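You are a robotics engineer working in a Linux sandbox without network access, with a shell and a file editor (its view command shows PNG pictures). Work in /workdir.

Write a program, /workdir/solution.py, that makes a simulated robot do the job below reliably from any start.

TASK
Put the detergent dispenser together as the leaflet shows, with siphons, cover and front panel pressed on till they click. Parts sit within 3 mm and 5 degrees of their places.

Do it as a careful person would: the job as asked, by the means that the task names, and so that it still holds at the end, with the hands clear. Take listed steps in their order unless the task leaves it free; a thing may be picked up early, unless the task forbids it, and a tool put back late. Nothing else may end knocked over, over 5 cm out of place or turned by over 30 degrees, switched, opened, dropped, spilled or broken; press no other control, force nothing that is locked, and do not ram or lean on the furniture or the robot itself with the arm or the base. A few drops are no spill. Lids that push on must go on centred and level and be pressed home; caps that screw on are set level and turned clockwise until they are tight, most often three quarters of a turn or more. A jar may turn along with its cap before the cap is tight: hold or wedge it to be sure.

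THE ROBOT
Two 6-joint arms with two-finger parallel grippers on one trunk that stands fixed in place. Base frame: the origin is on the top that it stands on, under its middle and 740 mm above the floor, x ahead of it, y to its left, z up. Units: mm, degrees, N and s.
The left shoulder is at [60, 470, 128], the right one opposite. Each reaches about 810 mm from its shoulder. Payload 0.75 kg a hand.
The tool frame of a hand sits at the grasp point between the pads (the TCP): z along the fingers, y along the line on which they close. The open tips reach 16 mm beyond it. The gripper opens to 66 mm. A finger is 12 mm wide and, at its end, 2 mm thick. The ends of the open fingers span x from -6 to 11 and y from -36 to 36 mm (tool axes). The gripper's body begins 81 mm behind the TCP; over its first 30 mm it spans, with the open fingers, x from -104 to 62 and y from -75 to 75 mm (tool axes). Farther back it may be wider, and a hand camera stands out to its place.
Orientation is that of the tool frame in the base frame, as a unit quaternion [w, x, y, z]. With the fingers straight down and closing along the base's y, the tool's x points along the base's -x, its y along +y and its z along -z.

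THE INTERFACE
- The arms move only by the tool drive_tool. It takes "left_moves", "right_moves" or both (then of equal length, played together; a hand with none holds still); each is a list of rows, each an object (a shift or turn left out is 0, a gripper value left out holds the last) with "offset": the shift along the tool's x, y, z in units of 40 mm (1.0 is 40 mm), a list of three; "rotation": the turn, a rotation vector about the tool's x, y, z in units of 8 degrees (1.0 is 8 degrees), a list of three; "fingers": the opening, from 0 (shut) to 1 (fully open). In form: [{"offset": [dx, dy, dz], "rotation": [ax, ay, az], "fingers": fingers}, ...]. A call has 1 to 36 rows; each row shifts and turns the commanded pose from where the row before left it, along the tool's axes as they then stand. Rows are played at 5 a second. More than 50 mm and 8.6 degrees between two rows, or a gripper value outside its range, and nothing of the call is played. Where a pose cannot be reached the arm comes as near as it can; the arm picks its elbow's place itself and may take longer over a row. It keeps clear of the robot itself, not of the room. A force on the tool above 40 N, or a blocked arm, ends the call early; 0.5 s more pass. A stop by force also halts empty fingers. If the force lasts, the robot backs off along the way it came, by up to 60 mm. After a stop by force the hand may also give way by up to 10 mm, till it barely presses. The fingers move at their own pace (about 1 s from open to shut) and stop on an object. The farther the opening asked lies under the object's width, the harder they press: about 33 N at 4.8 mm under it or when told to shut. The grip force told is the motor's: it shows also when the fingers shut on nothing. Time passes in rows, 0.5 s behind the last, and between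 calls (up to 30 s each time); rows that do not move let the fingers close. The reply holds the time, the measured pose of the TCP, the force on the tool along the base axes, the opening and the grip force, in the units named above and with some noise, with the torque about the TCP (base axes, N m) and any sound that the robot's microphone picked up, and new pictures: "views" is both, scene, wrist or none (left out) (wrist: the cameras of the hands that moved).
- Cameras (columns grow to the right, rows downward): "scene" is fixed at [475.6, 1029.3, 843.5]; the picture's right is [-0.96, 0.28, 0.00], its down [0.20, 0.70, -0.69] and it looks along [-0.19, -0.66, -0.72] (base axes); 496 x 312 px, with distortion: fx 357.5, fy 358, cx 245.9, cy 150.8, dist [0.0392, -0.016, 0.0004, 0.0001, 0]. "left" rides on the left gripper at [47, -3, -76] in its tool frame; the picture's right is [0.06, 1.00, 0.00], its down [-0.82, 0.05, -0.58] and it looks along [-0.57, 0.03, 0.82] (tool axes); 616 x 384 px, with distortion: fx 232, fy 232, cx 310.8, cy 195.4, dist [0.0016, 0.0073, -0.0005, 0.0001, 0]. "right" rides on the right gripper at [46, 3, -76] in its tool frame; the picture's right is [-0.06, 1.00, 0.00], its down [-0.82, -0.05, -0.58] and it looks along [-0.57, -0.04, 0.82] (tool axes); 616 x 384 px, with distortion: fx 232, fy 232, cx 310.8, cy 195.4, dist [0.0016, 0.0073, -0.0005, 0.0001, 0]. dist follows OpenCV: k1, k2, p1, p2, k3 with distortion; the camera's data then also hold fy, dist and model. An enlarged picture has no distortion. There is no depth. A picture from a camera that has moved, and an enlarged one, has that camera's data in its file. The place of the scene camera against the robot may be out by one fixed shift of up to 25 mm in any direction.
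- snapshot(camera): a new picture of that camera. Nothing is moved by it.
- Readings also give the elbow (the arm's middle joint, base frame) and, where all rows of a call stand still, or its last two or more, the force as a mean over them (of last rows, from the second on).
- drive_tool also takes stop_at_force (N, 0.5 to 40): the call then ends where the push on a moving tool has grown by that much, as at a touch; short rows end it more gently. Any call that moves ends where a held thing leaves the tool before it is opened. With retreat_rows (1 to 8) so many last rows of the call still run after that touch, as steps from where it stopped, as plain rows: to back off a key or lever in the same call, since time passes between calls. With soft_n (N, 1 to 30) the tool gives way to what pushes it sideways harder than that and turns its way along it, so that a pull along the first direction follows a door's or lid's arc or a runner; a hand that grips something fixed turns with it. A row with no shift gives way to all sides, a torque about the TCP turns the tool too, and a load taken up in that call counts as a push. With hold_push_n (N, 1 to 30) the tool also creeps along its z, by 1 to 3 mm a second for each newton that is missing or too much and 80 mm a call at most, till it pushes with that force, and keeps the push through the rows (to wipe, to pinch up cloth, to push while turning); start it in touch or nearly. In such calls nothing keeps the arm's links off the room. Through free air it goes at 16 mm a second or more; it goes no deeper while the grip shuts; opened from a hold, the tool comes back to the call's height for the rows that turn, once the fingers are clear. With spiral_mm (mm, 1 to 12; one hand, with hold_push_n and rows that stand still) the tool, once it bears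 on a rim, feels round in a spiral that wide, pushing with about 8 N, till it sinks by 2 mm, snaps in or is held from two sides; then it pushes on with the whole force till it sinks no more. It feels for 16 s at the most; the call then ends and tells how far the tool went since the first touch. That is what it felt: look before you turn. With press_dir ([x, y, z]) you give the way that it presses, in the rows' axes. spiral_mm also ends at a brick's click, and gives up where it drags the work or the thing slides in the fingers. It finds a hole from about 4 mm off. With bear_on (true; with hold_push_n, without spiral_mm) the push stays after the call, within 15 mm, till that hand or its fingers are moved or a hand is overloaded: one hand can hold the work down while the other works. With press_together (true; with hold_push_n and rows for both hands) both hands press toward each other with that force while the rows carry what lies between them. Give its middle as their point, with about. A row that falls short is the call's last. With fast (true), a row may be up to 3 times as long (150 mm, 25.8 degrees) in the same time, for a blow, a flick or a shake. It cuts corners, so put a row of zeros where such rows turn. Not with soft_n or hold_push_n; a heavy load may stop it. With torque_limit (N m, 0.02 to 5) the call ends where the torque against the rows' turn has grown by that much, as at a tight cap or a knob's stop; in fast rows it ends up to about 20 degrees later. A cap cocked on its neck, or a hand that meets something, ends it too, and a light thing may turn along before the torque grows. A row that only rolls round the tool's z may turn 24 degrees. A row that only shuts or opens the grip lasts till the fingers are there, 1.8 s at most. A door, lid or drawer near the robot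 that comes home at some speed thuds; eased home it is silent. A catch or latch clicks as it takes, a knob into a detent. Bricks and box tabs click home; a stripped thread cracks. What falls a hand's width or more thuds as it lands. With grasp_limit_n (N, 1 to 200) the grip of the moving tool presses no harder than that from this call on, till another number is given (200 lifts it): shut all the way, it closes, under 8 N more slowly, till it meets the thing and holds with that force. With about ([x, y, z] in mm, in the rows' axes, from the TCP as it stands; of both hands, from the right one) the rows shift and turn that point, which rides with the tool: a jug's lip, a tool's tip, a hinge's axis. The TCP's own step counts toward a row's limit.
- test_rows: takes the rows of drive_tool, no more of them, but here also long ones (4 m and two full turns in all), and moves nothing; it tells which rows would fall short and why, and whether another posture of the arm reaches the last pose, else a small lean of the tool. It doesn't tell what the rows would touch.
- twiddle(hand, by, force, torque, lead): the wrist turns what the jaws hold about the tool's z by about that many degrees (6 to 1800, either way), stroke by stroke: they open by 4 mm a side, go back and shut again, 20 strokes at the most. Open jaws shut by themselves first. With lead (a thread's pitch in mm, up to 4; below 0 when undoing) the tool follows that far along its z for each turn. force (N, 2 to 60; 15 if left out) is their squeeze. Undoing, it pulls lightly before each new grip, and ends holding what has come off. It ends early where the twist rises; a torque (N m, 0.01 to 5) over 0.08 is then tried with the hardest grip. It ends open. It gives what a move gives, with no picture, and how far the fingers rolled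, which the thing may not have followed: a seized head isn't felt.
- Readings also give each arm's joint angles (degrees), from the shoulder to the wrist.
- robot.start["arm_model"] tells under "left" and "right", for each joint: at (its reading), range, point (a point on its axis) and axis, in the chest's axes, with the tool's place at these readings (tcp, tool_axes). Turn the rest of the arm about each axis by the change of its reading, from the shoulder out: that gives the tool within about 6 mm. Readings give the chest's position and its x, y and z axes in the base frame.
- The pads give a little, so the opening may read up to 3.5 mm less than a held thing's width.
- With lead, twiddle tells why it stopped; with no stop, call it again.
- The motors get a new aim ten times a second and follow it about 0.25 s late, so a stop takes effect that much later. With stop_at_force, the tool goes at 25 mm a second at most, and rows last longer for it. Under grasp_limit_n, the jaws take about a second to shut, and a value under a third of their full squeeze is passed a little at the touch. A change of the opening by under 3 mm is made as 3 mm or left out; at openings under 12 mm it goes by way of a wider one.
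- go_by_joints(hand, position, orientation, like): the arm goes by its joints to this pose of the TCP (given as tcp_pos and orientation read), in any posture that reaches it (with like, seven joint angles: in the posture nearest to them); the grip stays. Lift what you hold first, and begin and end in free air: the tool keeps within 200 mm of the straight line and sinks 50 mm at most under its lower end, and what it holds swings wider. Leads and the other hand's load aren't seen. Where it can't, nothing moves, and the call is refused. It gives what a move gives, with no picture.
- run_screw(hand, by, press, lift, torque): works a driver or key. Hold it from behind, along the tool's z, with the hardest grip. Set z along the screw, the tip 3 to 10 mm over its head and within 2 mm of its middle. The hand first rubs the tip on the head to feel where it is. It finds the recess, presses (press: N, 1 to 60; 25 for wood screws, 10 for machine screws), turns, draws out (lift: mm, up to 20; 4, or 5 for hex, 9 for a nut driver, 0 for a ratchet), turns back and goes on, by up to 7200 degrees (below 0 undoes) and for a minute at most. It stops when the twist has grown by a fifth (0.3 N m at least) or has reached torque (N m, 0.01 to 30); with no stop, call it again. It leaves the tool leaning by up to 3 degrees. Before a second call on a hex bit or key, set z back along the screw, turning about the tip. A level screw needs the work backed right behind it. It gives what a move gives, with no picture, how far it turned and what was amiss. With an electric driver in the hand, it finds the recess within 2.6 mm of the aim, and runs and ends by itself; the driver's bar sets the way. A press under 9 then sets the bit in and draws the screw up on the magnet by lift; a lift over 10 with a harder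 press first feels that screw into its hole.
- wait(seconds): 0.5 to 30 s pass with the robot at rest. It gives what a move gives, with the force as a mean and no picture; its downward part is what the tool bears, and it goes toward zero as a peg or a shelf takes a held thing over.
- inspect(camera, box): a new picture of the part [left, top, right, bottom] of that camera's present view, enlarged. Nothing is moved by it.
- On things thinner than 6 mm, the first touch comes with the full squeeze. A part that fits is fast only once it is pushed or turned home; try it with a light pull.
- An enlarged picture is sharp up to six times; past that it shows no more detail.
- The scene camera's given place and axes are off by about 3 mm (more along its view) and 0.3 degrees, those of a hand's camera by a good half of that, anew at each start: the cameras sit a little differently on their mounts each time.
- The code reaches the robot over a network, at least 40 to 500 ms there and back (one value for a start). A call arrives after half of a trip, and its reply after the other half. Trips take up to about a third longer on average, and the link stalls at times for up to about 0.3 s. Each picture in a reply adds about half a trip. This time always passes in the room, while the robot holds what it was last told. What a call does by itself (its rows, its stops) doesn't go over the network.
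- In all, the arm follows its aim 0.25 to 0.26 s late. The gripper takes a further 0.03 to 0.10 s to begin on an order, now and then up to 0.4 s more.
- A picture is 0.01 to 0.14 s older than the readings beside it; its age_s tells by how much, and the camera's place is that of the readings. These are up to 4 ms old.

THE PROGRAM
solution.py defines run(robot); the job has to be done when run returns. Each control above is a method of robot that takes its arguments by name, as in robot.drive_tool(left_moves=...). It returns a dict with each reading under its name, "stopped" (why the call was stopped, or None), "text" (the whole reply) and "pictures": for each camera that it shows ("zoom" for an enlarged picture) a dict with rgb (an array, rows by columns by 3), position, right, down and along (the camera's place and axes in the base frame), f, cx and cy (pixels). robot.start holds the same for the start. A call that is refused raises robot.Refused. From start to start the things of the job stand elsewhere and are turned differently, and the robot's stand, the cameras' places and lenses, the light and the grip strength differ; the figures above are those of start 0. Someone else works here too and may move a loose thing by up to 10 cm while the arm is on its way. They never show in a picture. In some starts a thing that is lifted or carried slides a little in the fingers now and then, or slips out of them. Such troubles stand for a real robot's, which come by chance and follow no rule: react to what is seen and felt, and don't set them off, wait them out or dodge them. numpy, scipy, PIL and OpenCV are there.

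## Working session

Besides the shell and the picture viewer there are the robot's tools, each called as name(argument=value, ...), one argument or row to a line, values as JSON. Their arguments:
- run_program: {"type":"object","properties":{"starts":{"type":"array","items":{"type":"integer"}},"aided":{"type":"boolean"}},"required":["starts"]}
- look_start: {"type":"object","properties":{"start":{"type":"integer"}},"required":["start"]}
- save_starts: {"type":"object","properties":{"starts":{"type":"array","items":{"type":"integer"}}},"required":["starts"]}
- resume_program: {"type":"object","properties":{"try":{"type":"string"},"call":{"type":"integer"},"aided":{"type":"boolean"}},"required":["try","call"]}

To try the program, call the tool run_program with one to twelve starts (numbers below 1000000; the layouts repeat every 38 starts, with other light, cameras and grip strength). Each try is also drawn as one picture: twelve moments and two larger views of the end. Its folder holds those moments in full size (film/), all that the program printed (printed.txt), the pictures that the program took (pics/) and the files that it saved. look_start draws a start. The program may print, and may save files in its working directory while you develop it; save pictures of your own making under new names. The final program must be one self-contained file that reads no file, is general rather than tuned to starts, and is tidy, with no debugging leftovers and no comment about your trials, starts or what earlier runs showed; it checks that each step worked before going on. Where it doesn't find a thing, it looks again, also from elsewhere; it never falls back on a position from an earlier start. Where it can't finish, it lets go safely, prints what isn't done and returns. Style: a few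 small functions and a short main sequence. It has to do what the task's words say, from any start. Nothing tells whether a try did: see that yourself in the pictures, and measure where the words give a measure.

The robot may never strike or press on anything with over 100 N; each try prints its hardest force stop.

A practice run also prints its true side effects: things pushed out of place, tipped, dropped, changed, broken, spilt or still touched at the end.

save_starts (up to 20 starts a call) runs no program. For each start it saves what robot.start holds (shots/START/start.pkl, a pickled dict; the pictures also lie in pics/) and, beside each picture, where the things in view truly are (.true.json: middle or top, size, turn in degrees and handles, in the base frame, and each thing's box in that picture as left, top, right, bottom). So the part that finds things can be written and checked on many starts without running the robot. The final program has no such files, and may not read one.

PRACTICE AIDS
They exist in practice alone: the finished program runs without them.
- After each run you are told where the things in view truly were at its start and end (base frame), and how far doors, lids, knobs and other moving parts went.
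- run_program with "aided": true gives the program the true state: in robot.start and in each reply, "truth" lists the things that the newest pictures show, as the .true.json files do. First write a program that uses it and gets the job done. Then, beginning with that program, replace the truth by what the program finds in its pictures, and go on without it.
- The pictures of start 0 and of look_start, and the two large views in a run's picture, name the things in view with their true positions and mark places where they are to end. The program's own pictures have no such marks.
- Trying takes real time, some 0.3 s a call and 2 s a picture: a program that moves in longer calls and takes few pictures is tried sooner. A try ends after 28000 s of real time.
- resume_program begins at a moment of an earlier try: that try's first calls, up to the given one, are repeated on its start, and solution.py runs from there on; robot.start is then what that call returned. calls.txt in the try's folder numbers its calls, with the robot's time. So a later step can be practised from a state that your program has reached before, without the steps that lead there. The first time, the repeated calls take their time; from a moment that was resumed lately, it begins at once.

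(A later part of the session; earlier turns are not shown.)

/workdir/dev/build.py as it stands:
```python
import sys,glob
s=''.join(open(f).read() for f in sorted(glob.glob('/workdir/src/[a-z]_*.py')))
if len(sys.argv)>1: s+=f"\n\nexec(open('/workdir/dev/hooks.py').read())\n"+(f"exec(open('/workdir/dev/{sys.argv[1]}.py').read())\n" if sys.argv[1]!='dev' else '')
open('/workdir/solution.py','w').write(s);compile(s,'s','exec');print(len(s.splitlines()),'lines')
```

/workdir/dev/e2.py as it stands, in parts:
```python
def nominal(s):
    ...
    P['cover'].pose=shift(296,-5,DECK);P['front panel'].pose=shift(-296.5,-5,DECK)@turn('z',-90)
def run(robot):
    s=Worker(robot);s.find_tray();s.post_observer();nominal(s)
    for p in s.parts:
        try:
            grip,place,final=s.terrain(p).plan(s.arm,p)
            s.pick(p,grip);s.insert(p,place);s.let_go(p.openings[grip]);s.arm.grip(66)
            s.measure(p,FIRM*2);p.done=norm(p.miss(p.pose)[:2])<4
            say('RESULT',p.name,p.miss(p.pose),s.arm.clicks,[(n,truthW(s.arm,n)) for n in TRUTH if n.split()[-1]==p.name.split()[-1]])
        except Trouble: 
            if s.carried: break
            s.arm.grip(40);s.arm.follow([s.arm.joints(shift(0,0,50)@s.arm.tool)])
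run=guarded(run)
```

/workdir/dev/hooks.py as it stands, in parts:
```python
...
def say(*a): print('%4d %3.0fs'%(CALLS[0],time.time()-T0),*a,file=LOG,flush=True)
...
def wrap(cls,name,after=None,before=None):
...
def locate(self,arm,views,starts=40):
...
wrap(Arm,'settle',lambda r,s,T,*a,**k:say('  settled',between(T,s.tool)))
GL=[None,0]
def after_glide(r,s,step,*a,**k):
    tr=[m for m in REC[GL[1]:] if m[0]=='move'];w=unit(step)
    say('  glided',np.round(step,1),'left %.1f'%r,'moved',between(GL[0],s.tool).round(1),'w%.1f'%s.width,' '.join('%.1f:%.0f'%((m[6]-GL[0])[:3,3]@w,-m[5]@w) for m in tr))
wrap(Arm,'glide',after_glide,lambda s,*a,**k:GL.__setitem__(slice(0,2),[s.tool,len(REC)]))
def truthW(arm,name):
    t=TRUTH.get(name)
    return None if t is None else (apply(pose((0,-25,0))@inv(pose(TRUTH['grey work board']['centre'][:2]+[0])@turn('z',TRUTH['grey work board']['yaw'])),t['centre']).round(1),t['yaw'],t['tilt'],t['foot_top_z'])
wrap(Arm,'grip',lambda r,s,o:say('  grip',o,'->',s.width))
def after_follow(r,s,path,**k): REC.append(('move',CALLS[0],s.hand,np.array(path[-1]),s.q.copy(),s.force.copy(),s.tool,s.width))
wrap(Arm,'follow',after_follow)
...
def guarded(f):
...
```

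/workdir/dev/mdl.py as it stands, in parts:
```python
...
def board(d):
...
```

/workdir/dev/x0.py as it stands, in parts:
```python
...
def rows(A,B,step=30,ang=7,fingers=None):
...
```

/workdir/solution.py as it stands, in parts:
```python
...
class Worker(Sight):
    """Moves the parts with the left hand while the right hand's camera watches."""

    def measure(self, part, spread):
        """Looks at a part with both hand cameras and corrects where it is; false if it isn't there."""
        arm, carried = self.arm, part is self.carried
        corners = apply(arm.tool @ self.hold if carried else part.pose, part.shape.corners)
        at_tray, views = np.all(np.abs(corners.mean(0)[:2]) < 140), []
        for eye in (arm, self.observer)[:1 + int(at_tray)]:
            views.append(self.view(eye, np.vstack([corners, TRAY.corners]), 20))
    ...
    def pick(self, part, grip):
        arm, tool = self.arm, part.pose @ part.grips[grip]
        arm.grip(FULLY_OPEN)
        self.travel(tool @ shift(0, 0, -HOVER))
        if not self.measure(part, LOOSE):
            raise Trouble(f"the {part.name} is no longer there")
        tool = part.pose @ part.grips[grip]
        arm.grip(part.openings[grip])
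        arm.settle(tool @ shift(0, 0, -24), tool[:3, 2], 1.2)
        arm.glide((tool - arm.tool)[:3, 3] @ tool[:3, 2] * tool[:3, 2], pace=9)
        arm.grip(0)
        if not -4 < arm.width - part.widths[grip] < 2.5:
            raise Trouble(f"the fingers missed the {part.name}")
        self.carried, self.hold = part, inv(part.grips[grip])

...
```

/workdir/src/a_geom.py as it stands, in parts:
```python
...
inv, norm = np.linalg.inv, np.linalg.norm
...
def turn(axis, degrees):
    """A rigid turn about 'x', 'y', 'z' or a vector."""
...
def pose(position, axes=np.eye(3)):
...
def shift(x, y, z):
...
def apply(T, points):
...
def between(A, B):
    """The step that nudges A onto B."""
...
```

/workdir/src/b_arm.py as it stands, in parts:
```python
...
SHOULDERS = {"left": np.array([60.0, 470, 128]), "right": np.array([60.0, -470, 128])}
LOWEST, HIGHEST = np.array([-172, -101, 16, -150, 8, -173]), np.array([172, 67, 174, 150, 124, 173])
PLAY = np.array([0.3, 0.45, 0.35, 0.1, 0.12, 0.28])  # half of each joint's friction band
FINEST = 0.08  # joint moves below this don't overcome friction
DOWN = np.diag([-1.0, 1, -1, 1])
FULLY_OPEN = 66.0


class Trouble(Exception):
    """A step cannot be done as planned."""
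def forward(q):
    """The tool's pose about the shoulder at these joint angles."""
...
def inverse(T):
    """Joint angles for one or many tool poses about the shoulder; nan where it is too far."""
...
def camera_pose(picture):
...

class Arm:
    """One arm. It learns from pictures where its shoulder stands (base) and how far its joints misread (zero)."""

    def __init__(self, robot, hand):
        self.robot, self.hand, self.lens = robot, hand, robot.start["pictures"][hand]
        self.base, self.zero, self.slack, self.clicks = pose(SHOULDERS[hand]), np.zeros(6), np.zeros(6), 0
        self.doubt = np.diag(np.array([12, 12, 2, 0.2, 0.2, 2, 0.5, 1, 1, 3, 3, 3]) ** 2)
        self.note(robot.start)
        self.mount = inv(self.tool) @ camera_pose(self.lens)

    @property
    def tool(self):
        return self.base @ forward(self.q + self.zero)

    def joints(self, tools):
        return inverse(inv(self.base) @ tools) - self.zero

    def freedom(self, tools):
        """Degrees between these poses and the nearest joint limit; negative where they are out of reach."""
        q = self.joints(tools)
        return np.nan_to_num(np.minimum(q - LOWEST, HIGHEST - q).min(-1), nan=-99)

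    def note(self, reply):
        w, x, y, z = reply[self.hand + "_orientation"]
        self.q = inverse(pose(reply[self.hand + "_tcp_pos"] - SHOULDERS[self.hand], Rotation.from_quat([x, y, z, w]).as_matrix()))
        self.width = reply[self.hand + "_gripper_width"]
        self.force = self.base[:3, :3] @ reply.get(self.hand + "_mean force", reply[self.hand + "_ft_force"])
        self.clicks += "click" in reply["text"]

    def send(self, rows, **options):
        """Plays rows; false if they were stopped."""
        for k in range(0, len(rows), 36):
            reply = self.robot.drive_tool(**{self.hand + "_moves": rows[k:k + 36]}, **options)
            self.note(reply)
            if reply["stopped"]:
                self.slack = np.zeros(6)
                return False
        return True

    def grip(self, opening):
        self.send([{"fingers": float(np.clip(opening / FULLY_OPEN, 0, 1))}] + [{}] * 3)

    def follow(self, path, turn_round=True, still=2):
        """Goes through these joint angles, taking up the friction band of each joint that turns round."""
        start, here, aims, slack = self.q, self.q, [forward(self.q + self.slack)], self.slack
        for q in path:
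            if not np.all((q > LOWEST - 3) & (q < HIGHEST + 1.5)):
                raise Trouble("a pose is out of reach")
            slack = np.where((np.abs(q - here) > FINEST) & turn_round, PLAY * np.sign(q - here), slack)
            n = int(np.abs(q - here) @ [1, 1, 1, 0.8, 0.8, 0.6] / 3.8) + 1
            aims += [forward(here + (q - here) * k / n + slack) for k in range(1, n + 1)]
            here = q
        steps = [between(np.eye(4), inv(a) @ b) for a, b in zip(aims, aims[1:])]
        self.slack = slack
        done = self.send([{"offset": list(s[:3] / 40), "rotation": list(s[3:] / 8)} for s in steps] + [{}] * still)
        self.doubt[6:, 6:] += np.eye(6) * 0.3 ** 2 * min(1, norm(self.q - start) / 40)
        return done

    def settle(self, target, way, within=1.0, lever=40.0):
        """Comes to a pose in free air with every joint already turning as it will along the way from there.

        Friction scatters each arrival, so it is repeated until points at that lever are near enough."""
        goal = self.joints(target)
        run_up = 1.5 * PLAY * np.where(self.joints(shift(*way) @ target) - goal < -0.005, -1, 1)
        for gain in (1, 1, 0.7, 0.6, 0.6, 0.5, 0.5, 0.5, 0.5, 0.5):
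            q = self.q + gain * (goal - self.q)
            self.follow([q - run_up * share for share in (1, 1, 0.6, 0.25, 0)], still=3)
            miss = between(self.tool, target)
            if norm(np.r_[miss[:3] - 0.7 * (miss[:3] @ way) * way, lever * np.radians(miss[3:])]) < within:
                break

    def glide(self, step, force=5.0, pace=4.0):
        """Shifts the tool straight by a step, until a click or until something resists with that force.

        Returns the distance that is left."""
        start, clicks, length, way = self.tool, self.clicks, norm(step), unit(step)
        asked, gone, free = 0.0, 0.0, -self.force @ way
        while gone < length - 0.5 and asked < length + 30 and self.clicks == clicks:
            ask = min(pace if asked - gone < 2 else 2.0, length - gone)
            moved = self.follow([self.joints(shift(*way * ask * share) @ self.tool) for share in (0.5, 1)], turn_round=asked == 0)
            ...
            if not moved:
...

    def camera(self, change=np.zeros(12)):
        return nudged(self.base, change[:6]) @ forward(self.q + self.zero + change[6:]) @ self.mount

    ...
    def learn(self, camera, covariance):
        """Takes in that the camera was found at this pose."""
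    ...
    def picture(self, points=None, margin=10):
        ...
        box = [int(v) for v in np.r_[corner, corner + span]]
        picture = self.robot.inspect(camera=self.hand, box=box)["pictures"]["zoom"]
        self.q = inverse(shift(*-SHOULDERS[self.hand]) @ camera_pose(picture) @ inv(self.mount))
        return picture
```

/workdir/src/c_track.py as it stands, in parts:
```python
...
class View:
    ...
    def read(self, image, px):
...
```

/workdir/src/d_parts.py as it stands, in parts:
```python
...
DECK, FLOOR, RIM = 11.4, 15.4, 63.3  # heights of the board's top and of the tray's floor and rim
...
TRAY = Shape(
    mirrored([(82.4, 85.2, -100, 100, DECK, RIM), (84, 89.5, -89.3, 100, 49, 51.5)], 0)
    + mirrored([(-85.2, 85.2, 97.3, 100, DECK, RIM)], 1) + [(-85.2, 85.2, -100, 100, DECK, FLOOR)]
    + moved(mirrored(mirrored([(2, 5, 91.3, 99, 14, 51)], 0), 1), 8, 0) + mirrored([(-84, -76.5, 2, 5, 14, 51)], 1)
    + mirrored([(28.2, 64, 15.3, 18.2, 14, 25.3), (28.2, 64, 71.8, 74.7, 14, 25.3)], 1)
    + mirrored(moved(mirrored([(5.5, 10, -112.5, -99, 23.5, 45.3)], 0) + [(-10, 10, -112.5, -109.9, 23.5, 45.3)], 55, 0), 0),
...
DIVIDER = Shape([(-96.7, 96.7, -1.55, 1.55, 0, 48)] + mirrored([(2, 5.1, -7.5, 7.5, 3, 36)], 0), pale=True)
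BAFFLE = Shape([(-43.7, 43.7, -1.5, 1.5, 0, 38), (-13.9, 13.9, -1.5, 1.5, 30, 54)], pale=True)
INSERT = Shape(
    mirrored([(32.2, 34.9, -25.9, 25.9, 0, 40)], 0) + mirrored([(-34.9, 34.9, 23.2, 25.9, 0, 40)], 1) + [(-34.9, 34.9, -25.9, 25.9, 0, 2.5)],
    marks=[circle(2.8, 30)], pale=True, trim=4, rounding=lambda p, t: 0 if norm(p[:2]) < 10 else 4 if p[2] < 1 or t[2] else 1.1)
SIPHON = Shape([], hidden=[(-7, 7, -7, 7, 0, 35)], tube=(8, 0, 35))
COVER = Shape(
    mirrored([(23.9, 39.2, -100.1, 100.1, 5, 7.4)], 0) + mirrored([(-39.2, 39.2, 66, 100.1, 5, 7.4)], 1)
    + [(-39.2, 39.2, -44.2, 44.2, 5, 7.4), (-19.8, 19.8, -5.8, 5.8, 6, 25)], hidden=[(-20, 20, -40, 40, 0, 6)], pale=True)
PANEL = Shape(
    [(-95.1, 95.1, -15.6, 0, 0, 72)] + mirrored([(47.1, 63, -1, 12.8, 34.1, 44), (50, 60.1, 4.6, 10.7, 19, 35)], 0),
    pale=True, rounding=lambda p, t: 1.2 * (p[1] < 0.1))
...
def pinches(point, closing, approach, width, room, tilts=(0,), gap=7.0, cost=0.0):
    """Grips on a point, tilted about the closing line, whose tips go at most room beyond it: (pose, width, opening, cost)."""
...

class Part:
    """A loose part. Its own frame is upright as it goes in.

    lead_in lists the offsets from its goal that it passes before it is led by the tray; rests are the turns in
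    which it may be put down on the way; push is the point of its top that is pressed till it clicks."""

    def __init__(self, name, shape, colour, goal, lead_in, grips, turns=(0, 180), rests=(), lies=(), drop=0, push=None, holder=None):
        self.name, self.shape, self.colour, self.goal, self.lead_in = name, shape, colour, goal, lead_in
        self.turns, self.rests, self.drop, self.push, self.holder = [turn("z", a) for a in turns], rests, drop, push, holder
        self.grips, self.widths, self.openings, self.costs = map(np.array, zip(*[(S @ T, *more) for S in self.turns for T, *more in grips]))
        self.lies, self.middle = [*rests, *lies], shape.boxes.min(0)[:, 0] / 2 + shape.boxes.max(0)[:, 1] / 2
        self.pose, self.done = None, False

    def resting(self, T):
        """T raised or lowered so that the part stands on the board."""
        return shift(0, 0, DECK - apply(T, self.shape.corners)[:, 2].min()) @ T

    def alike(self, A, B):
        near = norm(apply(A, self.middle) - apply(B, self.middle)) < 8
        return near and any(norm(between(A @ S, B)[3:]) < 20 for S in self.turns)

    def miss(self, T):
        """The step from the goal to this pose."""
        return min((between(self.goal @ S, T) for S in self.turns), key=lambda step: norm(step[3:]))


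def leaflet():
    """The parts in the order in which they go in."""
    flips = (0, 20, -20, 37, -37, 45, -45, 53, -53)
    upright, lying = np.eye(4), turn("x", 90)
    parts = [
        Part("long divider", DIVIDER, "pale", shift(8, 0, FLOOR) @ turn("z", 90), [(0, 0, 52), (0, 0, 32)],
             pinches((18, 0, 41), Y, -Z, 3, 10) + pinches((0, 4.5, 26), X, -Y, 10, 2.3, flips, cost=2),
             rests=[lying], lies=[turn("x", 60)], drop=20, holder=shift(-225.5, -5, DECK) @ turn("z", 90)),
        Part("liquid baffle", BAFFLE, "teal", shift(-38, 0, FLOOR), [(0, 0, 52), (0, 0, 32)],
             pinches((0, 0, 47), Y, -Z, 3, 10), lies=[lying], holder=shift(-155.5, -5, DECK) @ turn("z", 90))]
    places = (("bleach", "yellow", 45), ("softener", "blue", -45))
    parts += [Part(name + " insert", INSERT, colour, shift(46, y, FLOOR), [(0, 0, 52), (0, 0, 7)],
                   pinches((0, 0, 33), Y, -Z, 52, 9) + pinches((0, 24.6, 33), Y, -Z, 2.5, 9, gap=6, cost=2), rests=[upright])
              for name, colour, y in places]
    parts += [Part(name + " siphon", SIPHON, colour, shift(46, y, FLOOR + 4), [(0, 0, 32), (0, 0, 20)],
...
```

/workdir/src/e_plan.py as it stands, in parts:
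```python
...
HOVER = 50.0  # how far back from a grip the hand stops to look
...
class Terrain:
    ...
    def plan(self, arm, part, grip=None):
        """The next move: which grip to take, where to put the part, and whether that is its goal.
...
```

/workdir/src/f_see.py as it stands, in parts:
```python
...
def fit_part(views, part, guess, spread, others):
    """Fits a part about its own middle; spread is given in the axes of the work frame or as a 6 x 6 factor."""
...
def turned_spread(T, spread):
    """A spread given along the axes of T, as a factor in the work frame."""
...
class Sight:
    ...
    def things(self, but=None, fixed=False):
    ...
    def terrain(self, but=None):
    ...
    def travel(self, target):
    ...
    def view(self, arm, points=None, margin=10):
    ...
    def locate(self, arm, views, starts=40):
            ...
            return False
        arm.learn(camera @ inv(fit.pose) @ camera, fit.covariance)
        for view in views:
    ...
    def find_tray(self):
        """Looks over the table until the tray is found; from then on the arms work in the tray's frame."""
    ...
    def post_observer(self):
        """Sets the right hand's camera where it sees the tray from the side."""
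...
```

View /workdir/dev/m.png

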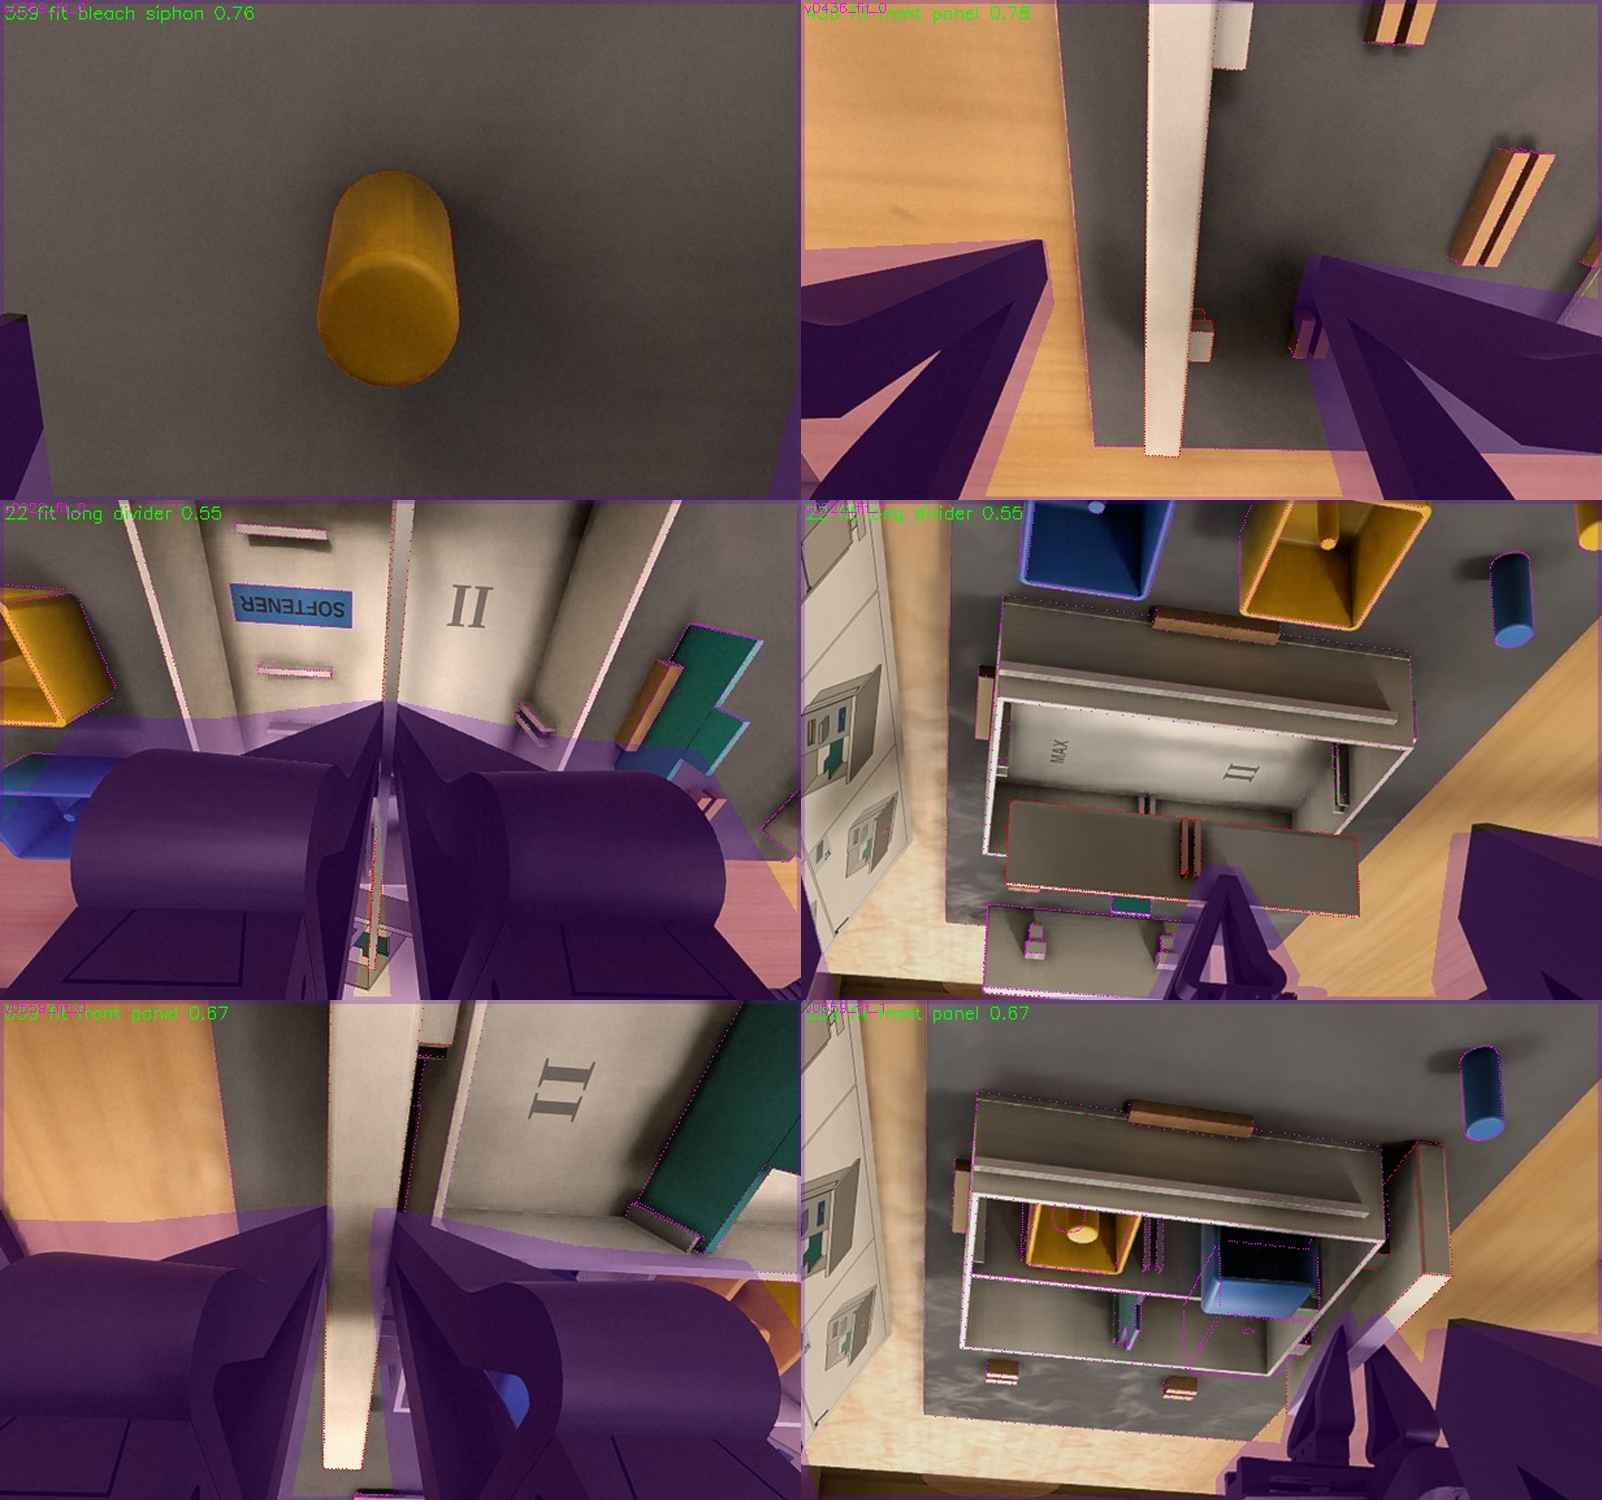

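```bash
cd /workdir && cp -r src /tmp/src_014 && python3 - <<'E'
s=open('src/b_arm.py').read()
a=s.index('class Arm:');b=s.index('    def camera(self, change')
new='''class Arm:
    """One arm. It learns from pictures where its shoulder stands (base) and how far its joints misread (zero)."""

    def __init__(self, robot, hand):
        self.robot, self.hand, self.lens = robot, hand, robot.start["pictures"][hand]
        self.base, self.zero, self.clicks = pose(SHOULDERS[hand]), np.zeros(6), 0
        self.doubt = np.diag(np.array([12, 12, 2, 0.2, 0.2, 2, 0.5, 1, 1, 3, 3, 3]) ** 2)
        self.note(robot.start)
        self.aim, self.mount = self.q, inv(self.tool) @ camera_pose(self.lens)

    @property
    def tool(self):
        return self.base @ forward(self.q + self.zero)

    def joints(self, tools):
        return inverse(inv(self.base) @ tools) - self.zero

    def freedom(self, tools):
        """Degrees between these poses and the nearest joint limit; negative where they are out of reach."""
        q = self.joints(tools)
        return np.nan_to_num(np.minimum(q - LOWEST, HIGHEST - q).min(-1), nan=-99)

    def note(self, reply):
        w, x, y, z = reply[self.hand + "_orientation"]
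        self.q = inverse(pose(reply[self.hand + "_tcp_pos"] - SHOULDERS[self.hand], Rotation.from_quat([x, y, z, w]).as_matrix()))
        self.width = reply[self.hand + "_gripper_width"]
        self.force = self.base[:3, :3] @ reply.get(self.hand + "_mean force", reply[self.hand + "_ft_force"])
        self.clicks += "snap" in reply["text"] or "click" in reply["text"]

    def send(self, rows):
        """Plays rows; false if they were stopped."""
        for k in range(0, len(rows), 36):
            reply = self.robot.drive_tool(**{self.hand + "_moves": rows[k:k + 36]})
            self.note(reply)
            if reply["stopped"]:
                self.aim = self.q
                return False
        return True

    def grip(self, opening):
        if abs(opening - self.width) > 1:
            self.send([{"fingers": float(np.clip(opening / FULLY_OPEN, 0, 1))}] + [{}] * 2)

    def follow(self, path, gain=0.5):
        """Goes through these joint angles; false if it was stopped. It learns that share of its miss.

        A joint that has to turn is aimed past its mark by its friction, the others are left slack."""
        start, here, aims = self.q, self.q, [self.aim]
        for q in path:
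            if not np.all((q > LOWEST - 3) & (q < HIGHEST + 1.5)):
                raise Trouble("a pose is out of reach")
            turning = np.abs(q - here) > FINEST
            aim, here = np.where(turning, q + PLAY * np.sign(q - here), here), np.where(turning, q, here)
            aims += list(np.linspace(aims[-1], aim, int(np.abs(aim - aims[-1]) @ [1, 1, 1, 0.8, 0.8, 0.6] / 3.6) + 2)[1:])
        steps = [between(np.eye(4), inv(forward(a)) @ forward(b)) for a, b in zip(aims, aims[1:])]
        done = self.send([{"offset": list(s[:3] / 40), "rotation": list(s[3:] / 8)} for s in steps] + [{}] * 2)
        if done:
            self.aim = aims[-1] + gain * turning * np.clip(self.q - here, -0.6, 0.6)
        self.doubt[6:, 6:] += np.eye(6) * 0.3 ** 2 * min(1, norm(self.q - start) / 40)
        return done

    def settle(self, target, within):
        """Corrects the pose in free air until it is as near to the target as asked."""
        for _ in range(8):
            if norm(between(self.tool, target) * (1, 1, 0.4, 1.2, 1.2, 1.6)) < within or not self.follow([self.joints(target)], 0.3):
                break

    def glide(self, target, way, force=12.0, pace=4.0):
        """Goes in short steps along the line that leads this way to the target, until a click or until
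        something resists with that force. Returns the distance that is left."""
        clicks, lag = self.clicks, 0.0
        left = asked = (target - self.tool)[:3, 3] @ way
        while (asked > 0 or lag > 1.5) and lag < 30 and self.clicks == clicks:
            asked -= min(pace, asked) if lag < 1.5 else 1.5
            here, aim = self.q, self.aim
            if not self.follow([self.joints(shift(*way * -asked) @ target)], 0):
                break
            left = (target - self.tool)[:3, 3] @ way
            lag, push = left - asked, -self.force @ way
            if push > STRONGEST or (push > force and lag > 1.8):
                break
            if push < 7 and left > 1:
                self.aim = self.aim + 0.25 * np.clip(self.q - self.joints(shift(*way * -asked) @ target), -0.5, 0.5)
            elif left < 1:
                break
        if lag > 1.5:
            self.follow([self.q])
        return (target - self.tool)[:3, 3] @ way

'''
s=s[:a]+new+s[b:]
s=s.replace("FINEST = 0.08  # joint moves below this don't overcome friction","FINEST = np.array([0.05, 0.06, 0.07, 0.1, 0.1, 0.14])  # joint errors that are not worth a move")
s=s.replace("FULLY_OPEN = 66.0","FULLY_OPEN = 66.0\nSTRONGEST = 33.0  # the push (N) at which pressing ends")
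s=s.replace('''        picture = self.robot.inspect(camera=self.hand, box=box)["pictures"]["zoom"]
        self.q = inverse(shift(*-SHOULDERS[self.hand]) @ camera_pose(picture) @ inv(self.mount))
        return picture
''','''        return self.robot.inspect(camera=self.hand, box=box)["pictures"]["zoom"]
''')
s=s.replace("            here, aim = self.q, self.aim\n","")
open('src/b_arm.py','w').write(s)

s=open('src/d_parts.py').read()
a=s.index('class Part:')
s=s[:a]+'''class Part:
    """A loose part. Its own frame is upright as it goes in, from entry mm above its goal.

    turns are the yaws that look the same; rests are the ways in which it may be put down, lies the further ways
    in which it may be found; it may be let go drop mm above its goal; push is where it is pressed till it clicks."""

    def __init__(self, name, shape, colour, goal, entry, grips, turns=(0, 180), rests=(), lies=(), drop=0, push=None, holder=None):
        self.name, self.shape, self.colour, self.goal, self.entry = name, shape, colour, goal, entry
        self.turns, self.rests, self.drop, self.push, self.holder = [turn("z", a) for a in turns], rests, drop, push, holder
        self.grips, self.widths, self.openings, self.costs = map(np.array, zip(*[(S @ T, *more) for S in self.turns for T, *more in grips]))
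        self.lies, self.middle = [*rests, *lies], shape.boxes.min(0)[:, 0] / 2 + shape.boxes.max(0)[:, 1] / 2
        self.pose, self.clicked, self.done = None, False, False

    def resting(self, T):
        """T raised or lowered so that the part stands on the board."""
        return shift(0, 0, DECK - apply(T, self.shape.corners)[:, 2].min()) @ T

    def alike(self, A, B):
        near = norm(apply(A, self.middle) - apply(B, self.middle)) < 8
        return near and any(norm(between(A @ S, B)[3:]) < 20 for S in self.turns)

    def miss(self, T):
        """The step from the goal to this pose."""
        step = min((between(self.goal @ S, T) for S in self.turns), key=lambda step: norm(step[3:]))
        return step * (1, 1, 1, 1, 1, self.shape.tube is None)


def leaflet():
    """The parts in the order in which they go in."""
    flips = (0, 20, -20, 37, -37, 45, -45, 53, -53)
    upright, lying = np.eye(4), turn("x", 90)
    parts = [
        Part("long divider", DIVIDER, "pale", shift(8, 0, FLOOR) @ turn("z", 90), 55,
             pinches((18, 0, 41), Y, -Z, 3, 10) + pinches((0, 4.5, 26), X, -Y, 10, 2.3, flips, cost=2),
             rests=[lying], lies=[turn("x", 60), turn("x", 35)], drop=20, holder=shift(-225.5, -5, DECK) @ turn("z", 90)),
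        Part("liquid baffle", BAFFLE, "teal", shift(-38, 0, FLOOR), 55,
             pinches((0, 0, 47), Y, -Z, 3, 10), lies=[lying], holder=shift(-155.5, -5, DECK) @ turn("z", 90))]
    places = (("bleach", "yellow", 45), ("softener", "blue", -45))
    parts += [Part(name + " insert", INSERT, colour, shift(46, y, FLOOR), 55,
                   pinches((0, 0, 33), Y, -Z, 52, 9) + pinches((0, 24.6, 33), Y, -Z, 2.5, 9, gap=6, cost=2), rests=[upright])
              for name, colour, y in places]
    parts += [Part(name + " siphon", SIPHON, colour, shift(46, y, FLOOR + 4), 34,
                   pinches((0, 0, 29), Y, -Z, 16, 7, gap=6) + pinches((0, 0, 25), X, -Y, 16, 6, flips, gap=6, cost=1),
                   turns=range(0, 360, 30), rests=[upright, lying], push=(0, 0, 35))
              for name, colour, y in places]
    return parts + [
        Part("cover", COVER, "pale", shift(46, 0, RIM - 5), 14,
             pinches((0, 0, 18), Y, -Z, 12, 7), rests=[upright], push=(0, 0, 25)),
        Part("front panel", PANEL, "pale", shift(0, -114, DECK), 44,
             pinches((0, -7.8, 63), Y, -Z, 15.6, 10, gap=5)
             + [g for x in (55, -55) for g in pinches((x, 6.4, 39), X, -Y, 16, 5.4, flips, cost=2)],
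             turns=(0,), rests=[upright, lying], lies=[turn("x", -90)], push=(0, -7.8, 72))]
'''
open('src/d_parts.py','w').write(s)
E
cat > src/g_do.py <<'E'


# ---------------------------------------------------------------- handling

LOOSE, FIRM = np.array([5, 5, 3, 3, 3, 4.0]), np.array([2, 2, 2, 1.5, 1.5, 1.5])  # how far a part may be off
GRIPPED = np.array([5, 1.5, 5, 1.5, 7, 1.5])  # the same between the fingers, in the tool's axes


class Worker(Sight):
    """Moves the parts with the left hand while the right hand's camera watches."""

    def measure(self, part, spread):
        """Looks at a part and corrects where it is."""
        arm, carried = self.arm, part is self.carried
        corners = apply(arm.tool @ self.hold if carried else part.pose, part.shape.corners)
        at_tray, views = np.all(np.abs(corners.mean(0)[:2]) < (120, 140)), []
        for eye in (arm, self.observer)[:1 + int(at_tray)]:
            views.append(self.view(eye, np.vstack([corners, TRAY.corners]) if at_tray else None, 20))
            self.locate(eye, views[-1:])
            if not at_tray or np.ptp(corners, axis=0).max() < 80:
                views[-1] = self.view(eye, corners, 25)
        guess = arm.tool @ self.hold if carried else part.pose
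        fit = fit_part(views, part, guess, turned_spread(arm.tool, spread) if carried else spread, self.things(but=part))
        if fit.score < 0.25:
            raise Trouble(f"the {part.name} isn't where it was expected")
        part.pose, self.hold = fit.pose, inv(arm.tool) @ fit.pose

    def pick(self, part, grip):
        arm, tool = self.arm, part.pose @ part.grips[grip]
        arm.grip(FULLY_OPEN)
        self.travel(tool @ shift(0, 0, -HOVER))
        self.measure(part, LOOSE)
        tool, shallow = part.pose @ part.grips[grip], part.costs[grip] > 0
        arm.grip(part.openings[grip])
        arm.follow([arm.joints(tool @ shift(0, 0, -22))])
        arm.settle(tool @ shift(0, 0, -22), 1.5)
        left = arm.glide(tool @ shift(0, 0, 4 * shallow), tool[:3, 2], 8, 4 if shallow else 8)
        if left > 10:
            raise Trouble(f"the fingers met something before the {part.name}")
        if left > 1.5:
            arm.follow([arm.joints(arm.tool @ shift(0, 0, -0.7))], 0)
        arm.grip(0)
        if not -4 < arm.width - part.widths[grip] < 2.5:
            raise Trouble(f"the fingers missed the {part.name}")
        self.carried, self.hold = part, inv(arm.tool) @ part.pose

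    def let_go(self, opening):
        arm = self.arm
        if self.carried:
            self.carried.pose, self.carried = arm.tool @ self.hold, None
        arm.grip(opening)
        arm.follow([arm.joints(arm.tool @ shift(0, 0, -d)) for d in (4, 10, 20, 35, HOVER)])
        arm.grip(FULLY_OPEN)

    def put_down(self, part, place):
        self.travel(shift(0, 0, 30) @ place @ inv(self.hold))
        self.measure(part, GRIPPED)
        self.arm.settle(shift(0, 0, 12) @ place @ inv(self.hold), 2)
        self.arm.glide(shift(0, 0, -8) @ place @ inv(self.hold), -Z, 8)

    def insert(self, part, place):
        """Lowers the held part into its place; where it catches, it is raised a little and lined up anew."""
        arm, height = self.arm, part.goal[2, 3] + part.entry - place[2, 3]
        self.travel(shift(0, 0, height + 6) @ place @ inv(self.hold))
        self.measure(part, GRIPPED)
        for attempt in range(10):
            aside = shift(*0.12 * attempt * np.array([np.cos(2.4 * attempt), np.sin(2.4 * attempt), 0]))
            arm.settle(shift(0, 0, height) @ place @ inv(self.hold), 1.2)
            self.measure(part, FIRM)
            tool, clicks = aside @ place @ inv(self.hold), arm.clicks
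            arm.settle(shift(0, 0, height) @ tool, 0.7)
            height = arm.glide(shift(0, 0, -4) @ tool, -Z) - 4
            if part.push and height < 5 and arm.clicks == clicks:
                arm.glide(shift(0, 0, -6) @ tool, -Z, STRONGEST, 1.5)
            part.clicked = arm.clicks > clicks
            if height < (5 if part.push else 2.5):
                return
            height += 7
        raise Trouble(f"the {part.name} does not go in")

    def press(self, part):
        """Presses the part home with the shut fingertips."""
        arm, clicks = self.arm, self.arm.clicks
        tools = np.array([shift(*apply(part.pose, part.push)) @ turn("z", a) @ DOWN @ shift(0, 0, -16) for a in range(0, 360, 90)])
        tool = tools[np.argmin(np.abs(arm.joints(tools) - arm.q).sum(1) + 999 * (arm.freedom(tools) < 3))]
        self.travel(shift(0, 0, 15) @ tool)
        arm.grip(0)
        arm.settle(shift(0, 0, 8) @ tool, 1.2)
        arm.glide(shift(0, 0, -14) @ tool, -Z, STRONGEST, 3)
        part.clicked |= arm.clicks > clicks
        self.let_go(0)

    def step(self, part):
        grip, place, final = self.terrain(part).plan(self.arm, part)
        self.pick(part, grip)
        (self.insert if final else self.put_down)(part, place)
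        self.let_go(part.openings[grip])
        if final:
            part.pose = place @ shift(0, 0, part.goal[2, 3] - place[2, 3])
        self.measure(part, FIRM if final else LOOSE)
        return final
E
python3 - <<'E'
s=open('/workdir/dev/hooks.py').read()
a=s.index('GL=[None,0]');b=s.index('def truthW')
s=s[:a]+'''GL=[None,0]
def after_glide(r,s,T,w,*a,**k):
    tr=[m for m in REC[GL[1]:] if m[0]=='move']
    def lat(m):
        d=(m[6]-T)[:3,3];return d-(d@w)*w
    say('  glided left %.1f'%r,'off',between(T,s.tool).round(1),'w%.1f'%s.width,'latmax %.1f'%max([norm(lat(m)) for m in tr]+[0]),' '.join('%.1f:%.0f'%((T-m[6])[:3,3]@w,-m[5]@w) for m in tr[-7:]))
wrap(Arm,'glide',after_glide,lambda s,*a,**k:GL.__setitem__(slice(0,2),[s.tool,len(REC)]))
'''+s[b:]
s=s.replace("wrap(Arm,'grip',lambda r,s,o:say('  grip',o,'->',s.width))","wrap(Arm,'grip',lambda r,s,o:o or say('  grip',o,'->',s.width))")
s=s.replace("def after_follow(r,s,path,**k): REC.append(('move',CALLS[0],s.hand,np.array(path[-1]),s.q.copy(),s.force.copy(),s.tool,s.width))","def after_follow(r,s,path,*a,**k): REC.append(('move',CALLS[0],s.hand,np.array(path[-1]),s.q.copy(),s.force.copy(),s.tool,s.width,s.aim.copy()))")
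open('/workdir/dev/hooks.py','w').write(s)
s=open('/workdir/dev/e2.py').read()
s=s[:s.index('def run')]+'''def run(robot):
    s=Worker(robot);s.find_tray();s.post_observer();nominal(s)
    for k,p in enumerate(s.parts):
        try:
            if 'siphon' in p.name: p.goal=shift(*apply(s.parts[k-2].pose,(0,0,20))[:2],p.goal[2,3])
            s.step(p)
            if p.push and not p.clicked: s.press(p);s.measure(p,FIRM)
            p.done=norm(p.miss(p.pose)[:2])<4
            say('RESULT',p.name,p.miss(p.pose),p.clicked,[truthW(s.arm,n) for n in TRUTH if n.split()[-1]==p.name.split()[-1]])
        except Trouble: 
            if s.carried: break
            s.let_go(40)
run=guarded(run)
'''
open('/workdir/dev/e2.py','w').write(s)
s=open('/workdir/src/f_see.py').read()
s=s.replace("arm.learn(camera @ inv(fit.pose) @ camera, fit.covariance)","arm.learn(camera @ inv(fit.pose) @ camera, fit.covariance / fit.match ** 4)")
open('/workdir/src/f_see.py','w').write(s)
E
python3 dev/build.py e2
```

```text
936 lines
```

run_program(
  starts=[66,104,142,180],
  aided=true,
)

```text
start 66: the program ran to its end; ended at 597 s after 356 calls; force stops 0; side effects: none; picture: runs/016_start66/film.png
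truly, at the start (base frame, mm): long divider middle [516.0, 382.0, 35.0], turned -45.0 degrees; liquid baffle middle [467.0, 332.0, 38.0], turned -45.0 degrees; softener insert middle [283.0, 42.0, 31.0], turned -135.0 degrees; bleach insert middle [219.0, 106.0, 31.0], turned -135.0 degrees; softener siphon middle [173.0, 194.0, 29.0], turned -135.0 degrees; bleach siphon middle [131.0, 152.0, 29.0], turned -135.0 degrees; insert cover middle [148.0, 14.0, 24.0], turned -135.0 degrees; front panel middle [568.0, 434.0, 47.0], turned 135.0 degrees; detergent dispenser middle [356.0, 224.0, 37.0], turned -135.0 degrees; grey work board middle [343.0, 237.0, 12.0], turned -135.0 degrees; dispenser leaflet middle [530.0, 38.0, 133.0], turned -134.0 degrees
truly, at the end (base frame, mm): long divider middle [356.0, 213.0, 39.0], turned -45.0 degrees; liquid baffle middle [388.0, 245.0, 42.0], turned 45.0 degrees; softener insert middle [299.0, 218.0, 35.0], turned -135.0 degrees; bleach insert middle [363.0, 154.0, 35.0], turned -135.0 degrees; insert cover middle [329.0, 186.0, 71.0], turned 45.0 degrees; front panel middle [521.0, 326.0, 37.0], turned 46.0 degrees; detergent dispenser middle [357.0, 223.0, 37.0], turned -135.0 degrees; grey work board middle [343.0, 237.0, 12.0], turned -135.0 degrees; dispenser leaflet middle [530.0, 38.0, 133.0], turned -134.0 degrees; yellow t-shirt middle [-162.0, -115.0, 26.0], its own corners (two of the hem, then the upper outer ends) [[-155.0, -133.0, 1.0], [-138.0, -68.0, 1.0], [-127.0, -27.0, 5.0], [-166.0, -214.0, 1.0]], the middle of its top edge [-81.0, -34.0, 1.0], 24% lying open

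start 104: the program ran to its end; ended at 744 s after 464 calls; force stops 0; side effects: none; picture: runs/016_start104/film.png
truly, at the start (base frame, mm): long divider middle [516.0, 382.0, 35.0], turned -45.0 degrees; liquid baffle middle [467.0, 332.0, 38.0], turned -45.0 degrees; softener insert middle [283.0, 42.0, 31.0], turned -135.0 degrees; bleach insert middle [219.0, 106.0, 31.0], turned -135.0 degrees; softener siphon middle [173.0, 194.0, 29.0], turned -135.0 degrees; bleach siphon middle [131.0, 152.0, 29.0], turned -135.0 degrees; insert cover middle [148.0, 14.0, 24.0], turned -135.0 degrees; front panel middle [568.0, 434.0, 47.0], turned 135.0 degrees; detergent dispenser middle [356.0, 224.0, 37.0], turned -135.0 degrees; grey work board middle [343.0, 237.0, 12.0], turned -135.0 degrees; dispenser leaflet middle [530.0, 38.0, 133.0], turned -134.0 degrees
truly, at the end (base frame, mm): long divider middle [356.0, 212.0, 39.0], turned -45.0 degrees; liquid baffle middle [389.0, 244.0, 42.0], turned 45.0 degrees; softener insert middle [299.0, 216.0, 35.0], turned -135.0 degrees; bleach insert middle [363.0, 153.0, 35.0], turned -135.0 degrees; softener siphon middle [299.0, 216.0, 37.0], turned 17.0 degrees; bleach siphon middle [363.0, 153.0, 37.0], turned -74.0 degrees; insert cover middle [336.0, 179.0, 71.0], turned 45.0 degrees; front panel middle [280.0, 299.0, 48.0], turned -135.0 degrees; grey work board middle [344.0, 236.0, 12.0], turned -135.0 degrees; detergent dispenser middle [357.0, 223.0, 37.0], turned -135.0 degrees; dispenser leaflet middle [530.0, 38.0, 133.0], turned -134.0 degrees; yellow t-shirt middle [-162.0, -115.0, 26.0], its own corners (two of the hem, then the upper outer ends) [[-155.0, -133.0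, 1.0], [-138.0, -68.0, 1.0], [-127.0, -27.0, 5.0], [-166.0, -214.0, 1.0]], the middle of its top edge [-81.0, -34.0, 1.0], 24% lying open

start 142: the program ran to its end; ended at 590 s after 392 calls; force stops 0; side effects: none; picture: runs/016_start142/film.png
truly, at the start (base frame, mm): long divider middle [516.0, 382.0, 35.0], turned -45.0 degrees; liquid baffle middle [467.0, 332.0, 38.0], turned -45.0 degrees; softener insert middle [283.0, 42.0, 31.0], turned -135.0 degrees; bleach insert middle [219.0, 106.0, 31.0], turned -135.0 degrees; softener siphon middle [173.0, 194.0, 29.0], turned -135.0 degrees; bleach siphon middle [131.0, 152.0, 29.0], turned -135.0 degrees; insert cover middle [148.0, 14.0, 24.0], turned -135.0 degrees; front panel middle [568.0, 434.0, 47.0], turned 135.0 degrees; detergent dispenser middle [356.0, 224.0, 37.0], turned -135.0 degrees; grey work board middle [343.0, 237.0, 12.0], turned -135.0 degrees
truly, at the end (base frame, mm): long divider middle [356.0, 213.0, 39.0], turned -45.0 degrees; liquid baffle middle [389.0, 245.0, 42.0], turned 45.0 degrees; softener insert middle [299.0, 218.0, 35.0], turned -135.0 degrees; bleach insert middle [363.0, 154.0, 35.0], turned -135.0 degrees; softener siphon middle [299.0, 218.0, 37.0], turned 15.0 degrees; bleach siphon middle [363.0, 154.0, 37.0], turned -74.0 degrees; insert cover middle [329.0, 186.0, 71.0], turned 45.0 degrees; front panel middle [280.0, 300.0, 48.0], turned -135.0 degrees; grey work board middle [343.0, 237.0, 12.0], turned -135.0 degrees; detergent dispenser middle [357.0, 223.0, 37.0], turned -135.0 degrees; dispenser leaflet middle [530.0, 38.0, 133.0], turned -134.0 degrees; yellow t-shirt middle [-162.0, -115.0, 26.0], its own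 corners (two of the hem, then the upper outer ends) [[-155.0, -133.0, 1.0], [-138.0, -68.0, 1.0], [-127.0, -27.0, 5.0], [-166.0, -214.0, 1.0]], the middle of its top edge [-81.0, -34.0, 1.0], 24% lying open

start 180: the program ran to its end; ended at 634 s after 400 calls; force stops 0; side effects: none; picture: runs/016_start180/film.png
truly, at the start (base frame, mm): long divider middle [516.0, 382.0, 35.0], turned -45.0 degrees; liquid baffle middle [467.0, 332.0, 38.0], turned -45.0 degrees; softener insert middle [283.0, 42.0, 31.0], turned -135.0 degrees; bleach insert middle [219.0, 106.0, 31.0], turned -135.0 degrees; softener siphon middle [173.0, 194.0, 29.0], turned -135.0 degrees; bleach siphon middle [131.0, 152.0, 29.0], turned -135.0 degrees; insert cover middle [148.0, 14.0, 24.0], turned -135.0 degrees; front panel middle [568.0, 434.0, 47.0], turned 135.0 degrees; detergent dispenser middle [356.0, 224.0, 37.0], turned -135.0 degrees; grey work board middle [343.0, 237.0, 12.0], turned -135.0 degrees; dispenser leaflet middle [530.0, 38.0, 133.0], turned -134.0 degrees
truly, at the end (base frame, mm): long divider middle [356.0, 213.0, 39.0], turned -45.0 degrees; liquid baffle middle [388.0, 245.0, 42.0], turned 45.0 degrees; softener insert middle [299.0, 218.0, 35.0], turned -135.0 degrees; bleach insert middle [363.0, 154.0, 35.0], turned -135.0 degrees; softener siphon middle [299.0, 218.0, 37.0], turned 15.0 degrees; bleach siphon middle [363.0, 154.0, 37.0], turned -75.0 degrees; insert cover middle [329.0, 186.0, 71.0], turned 45.0 degrees; front panel middle [280.0, 300.0, 48.0], turned -135.0 degrees; grey work board middle [343.0, 237.0, 12.0], turned -135.0 degrees; detergent dispenser middle [357.0, 223.0, 37.0], turned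 -135.0 degrees; dispenser leaflet middle [530.0, 38.0, 133.0], turned -134.0 degrees; yellow t-shirt middle [-162.0, -115.0, 26.0], its own corners (two of the hem, then the upper outer ends) [[-155.0, -133.0, 1.0], [-138.0, -68.0, 1.0], [-127.0, -27.0, 5.0], [-166.0, -214.0, 1.0]], the middle of its top edge [-81.0, -34.0, 1.0], 24% lying open
```

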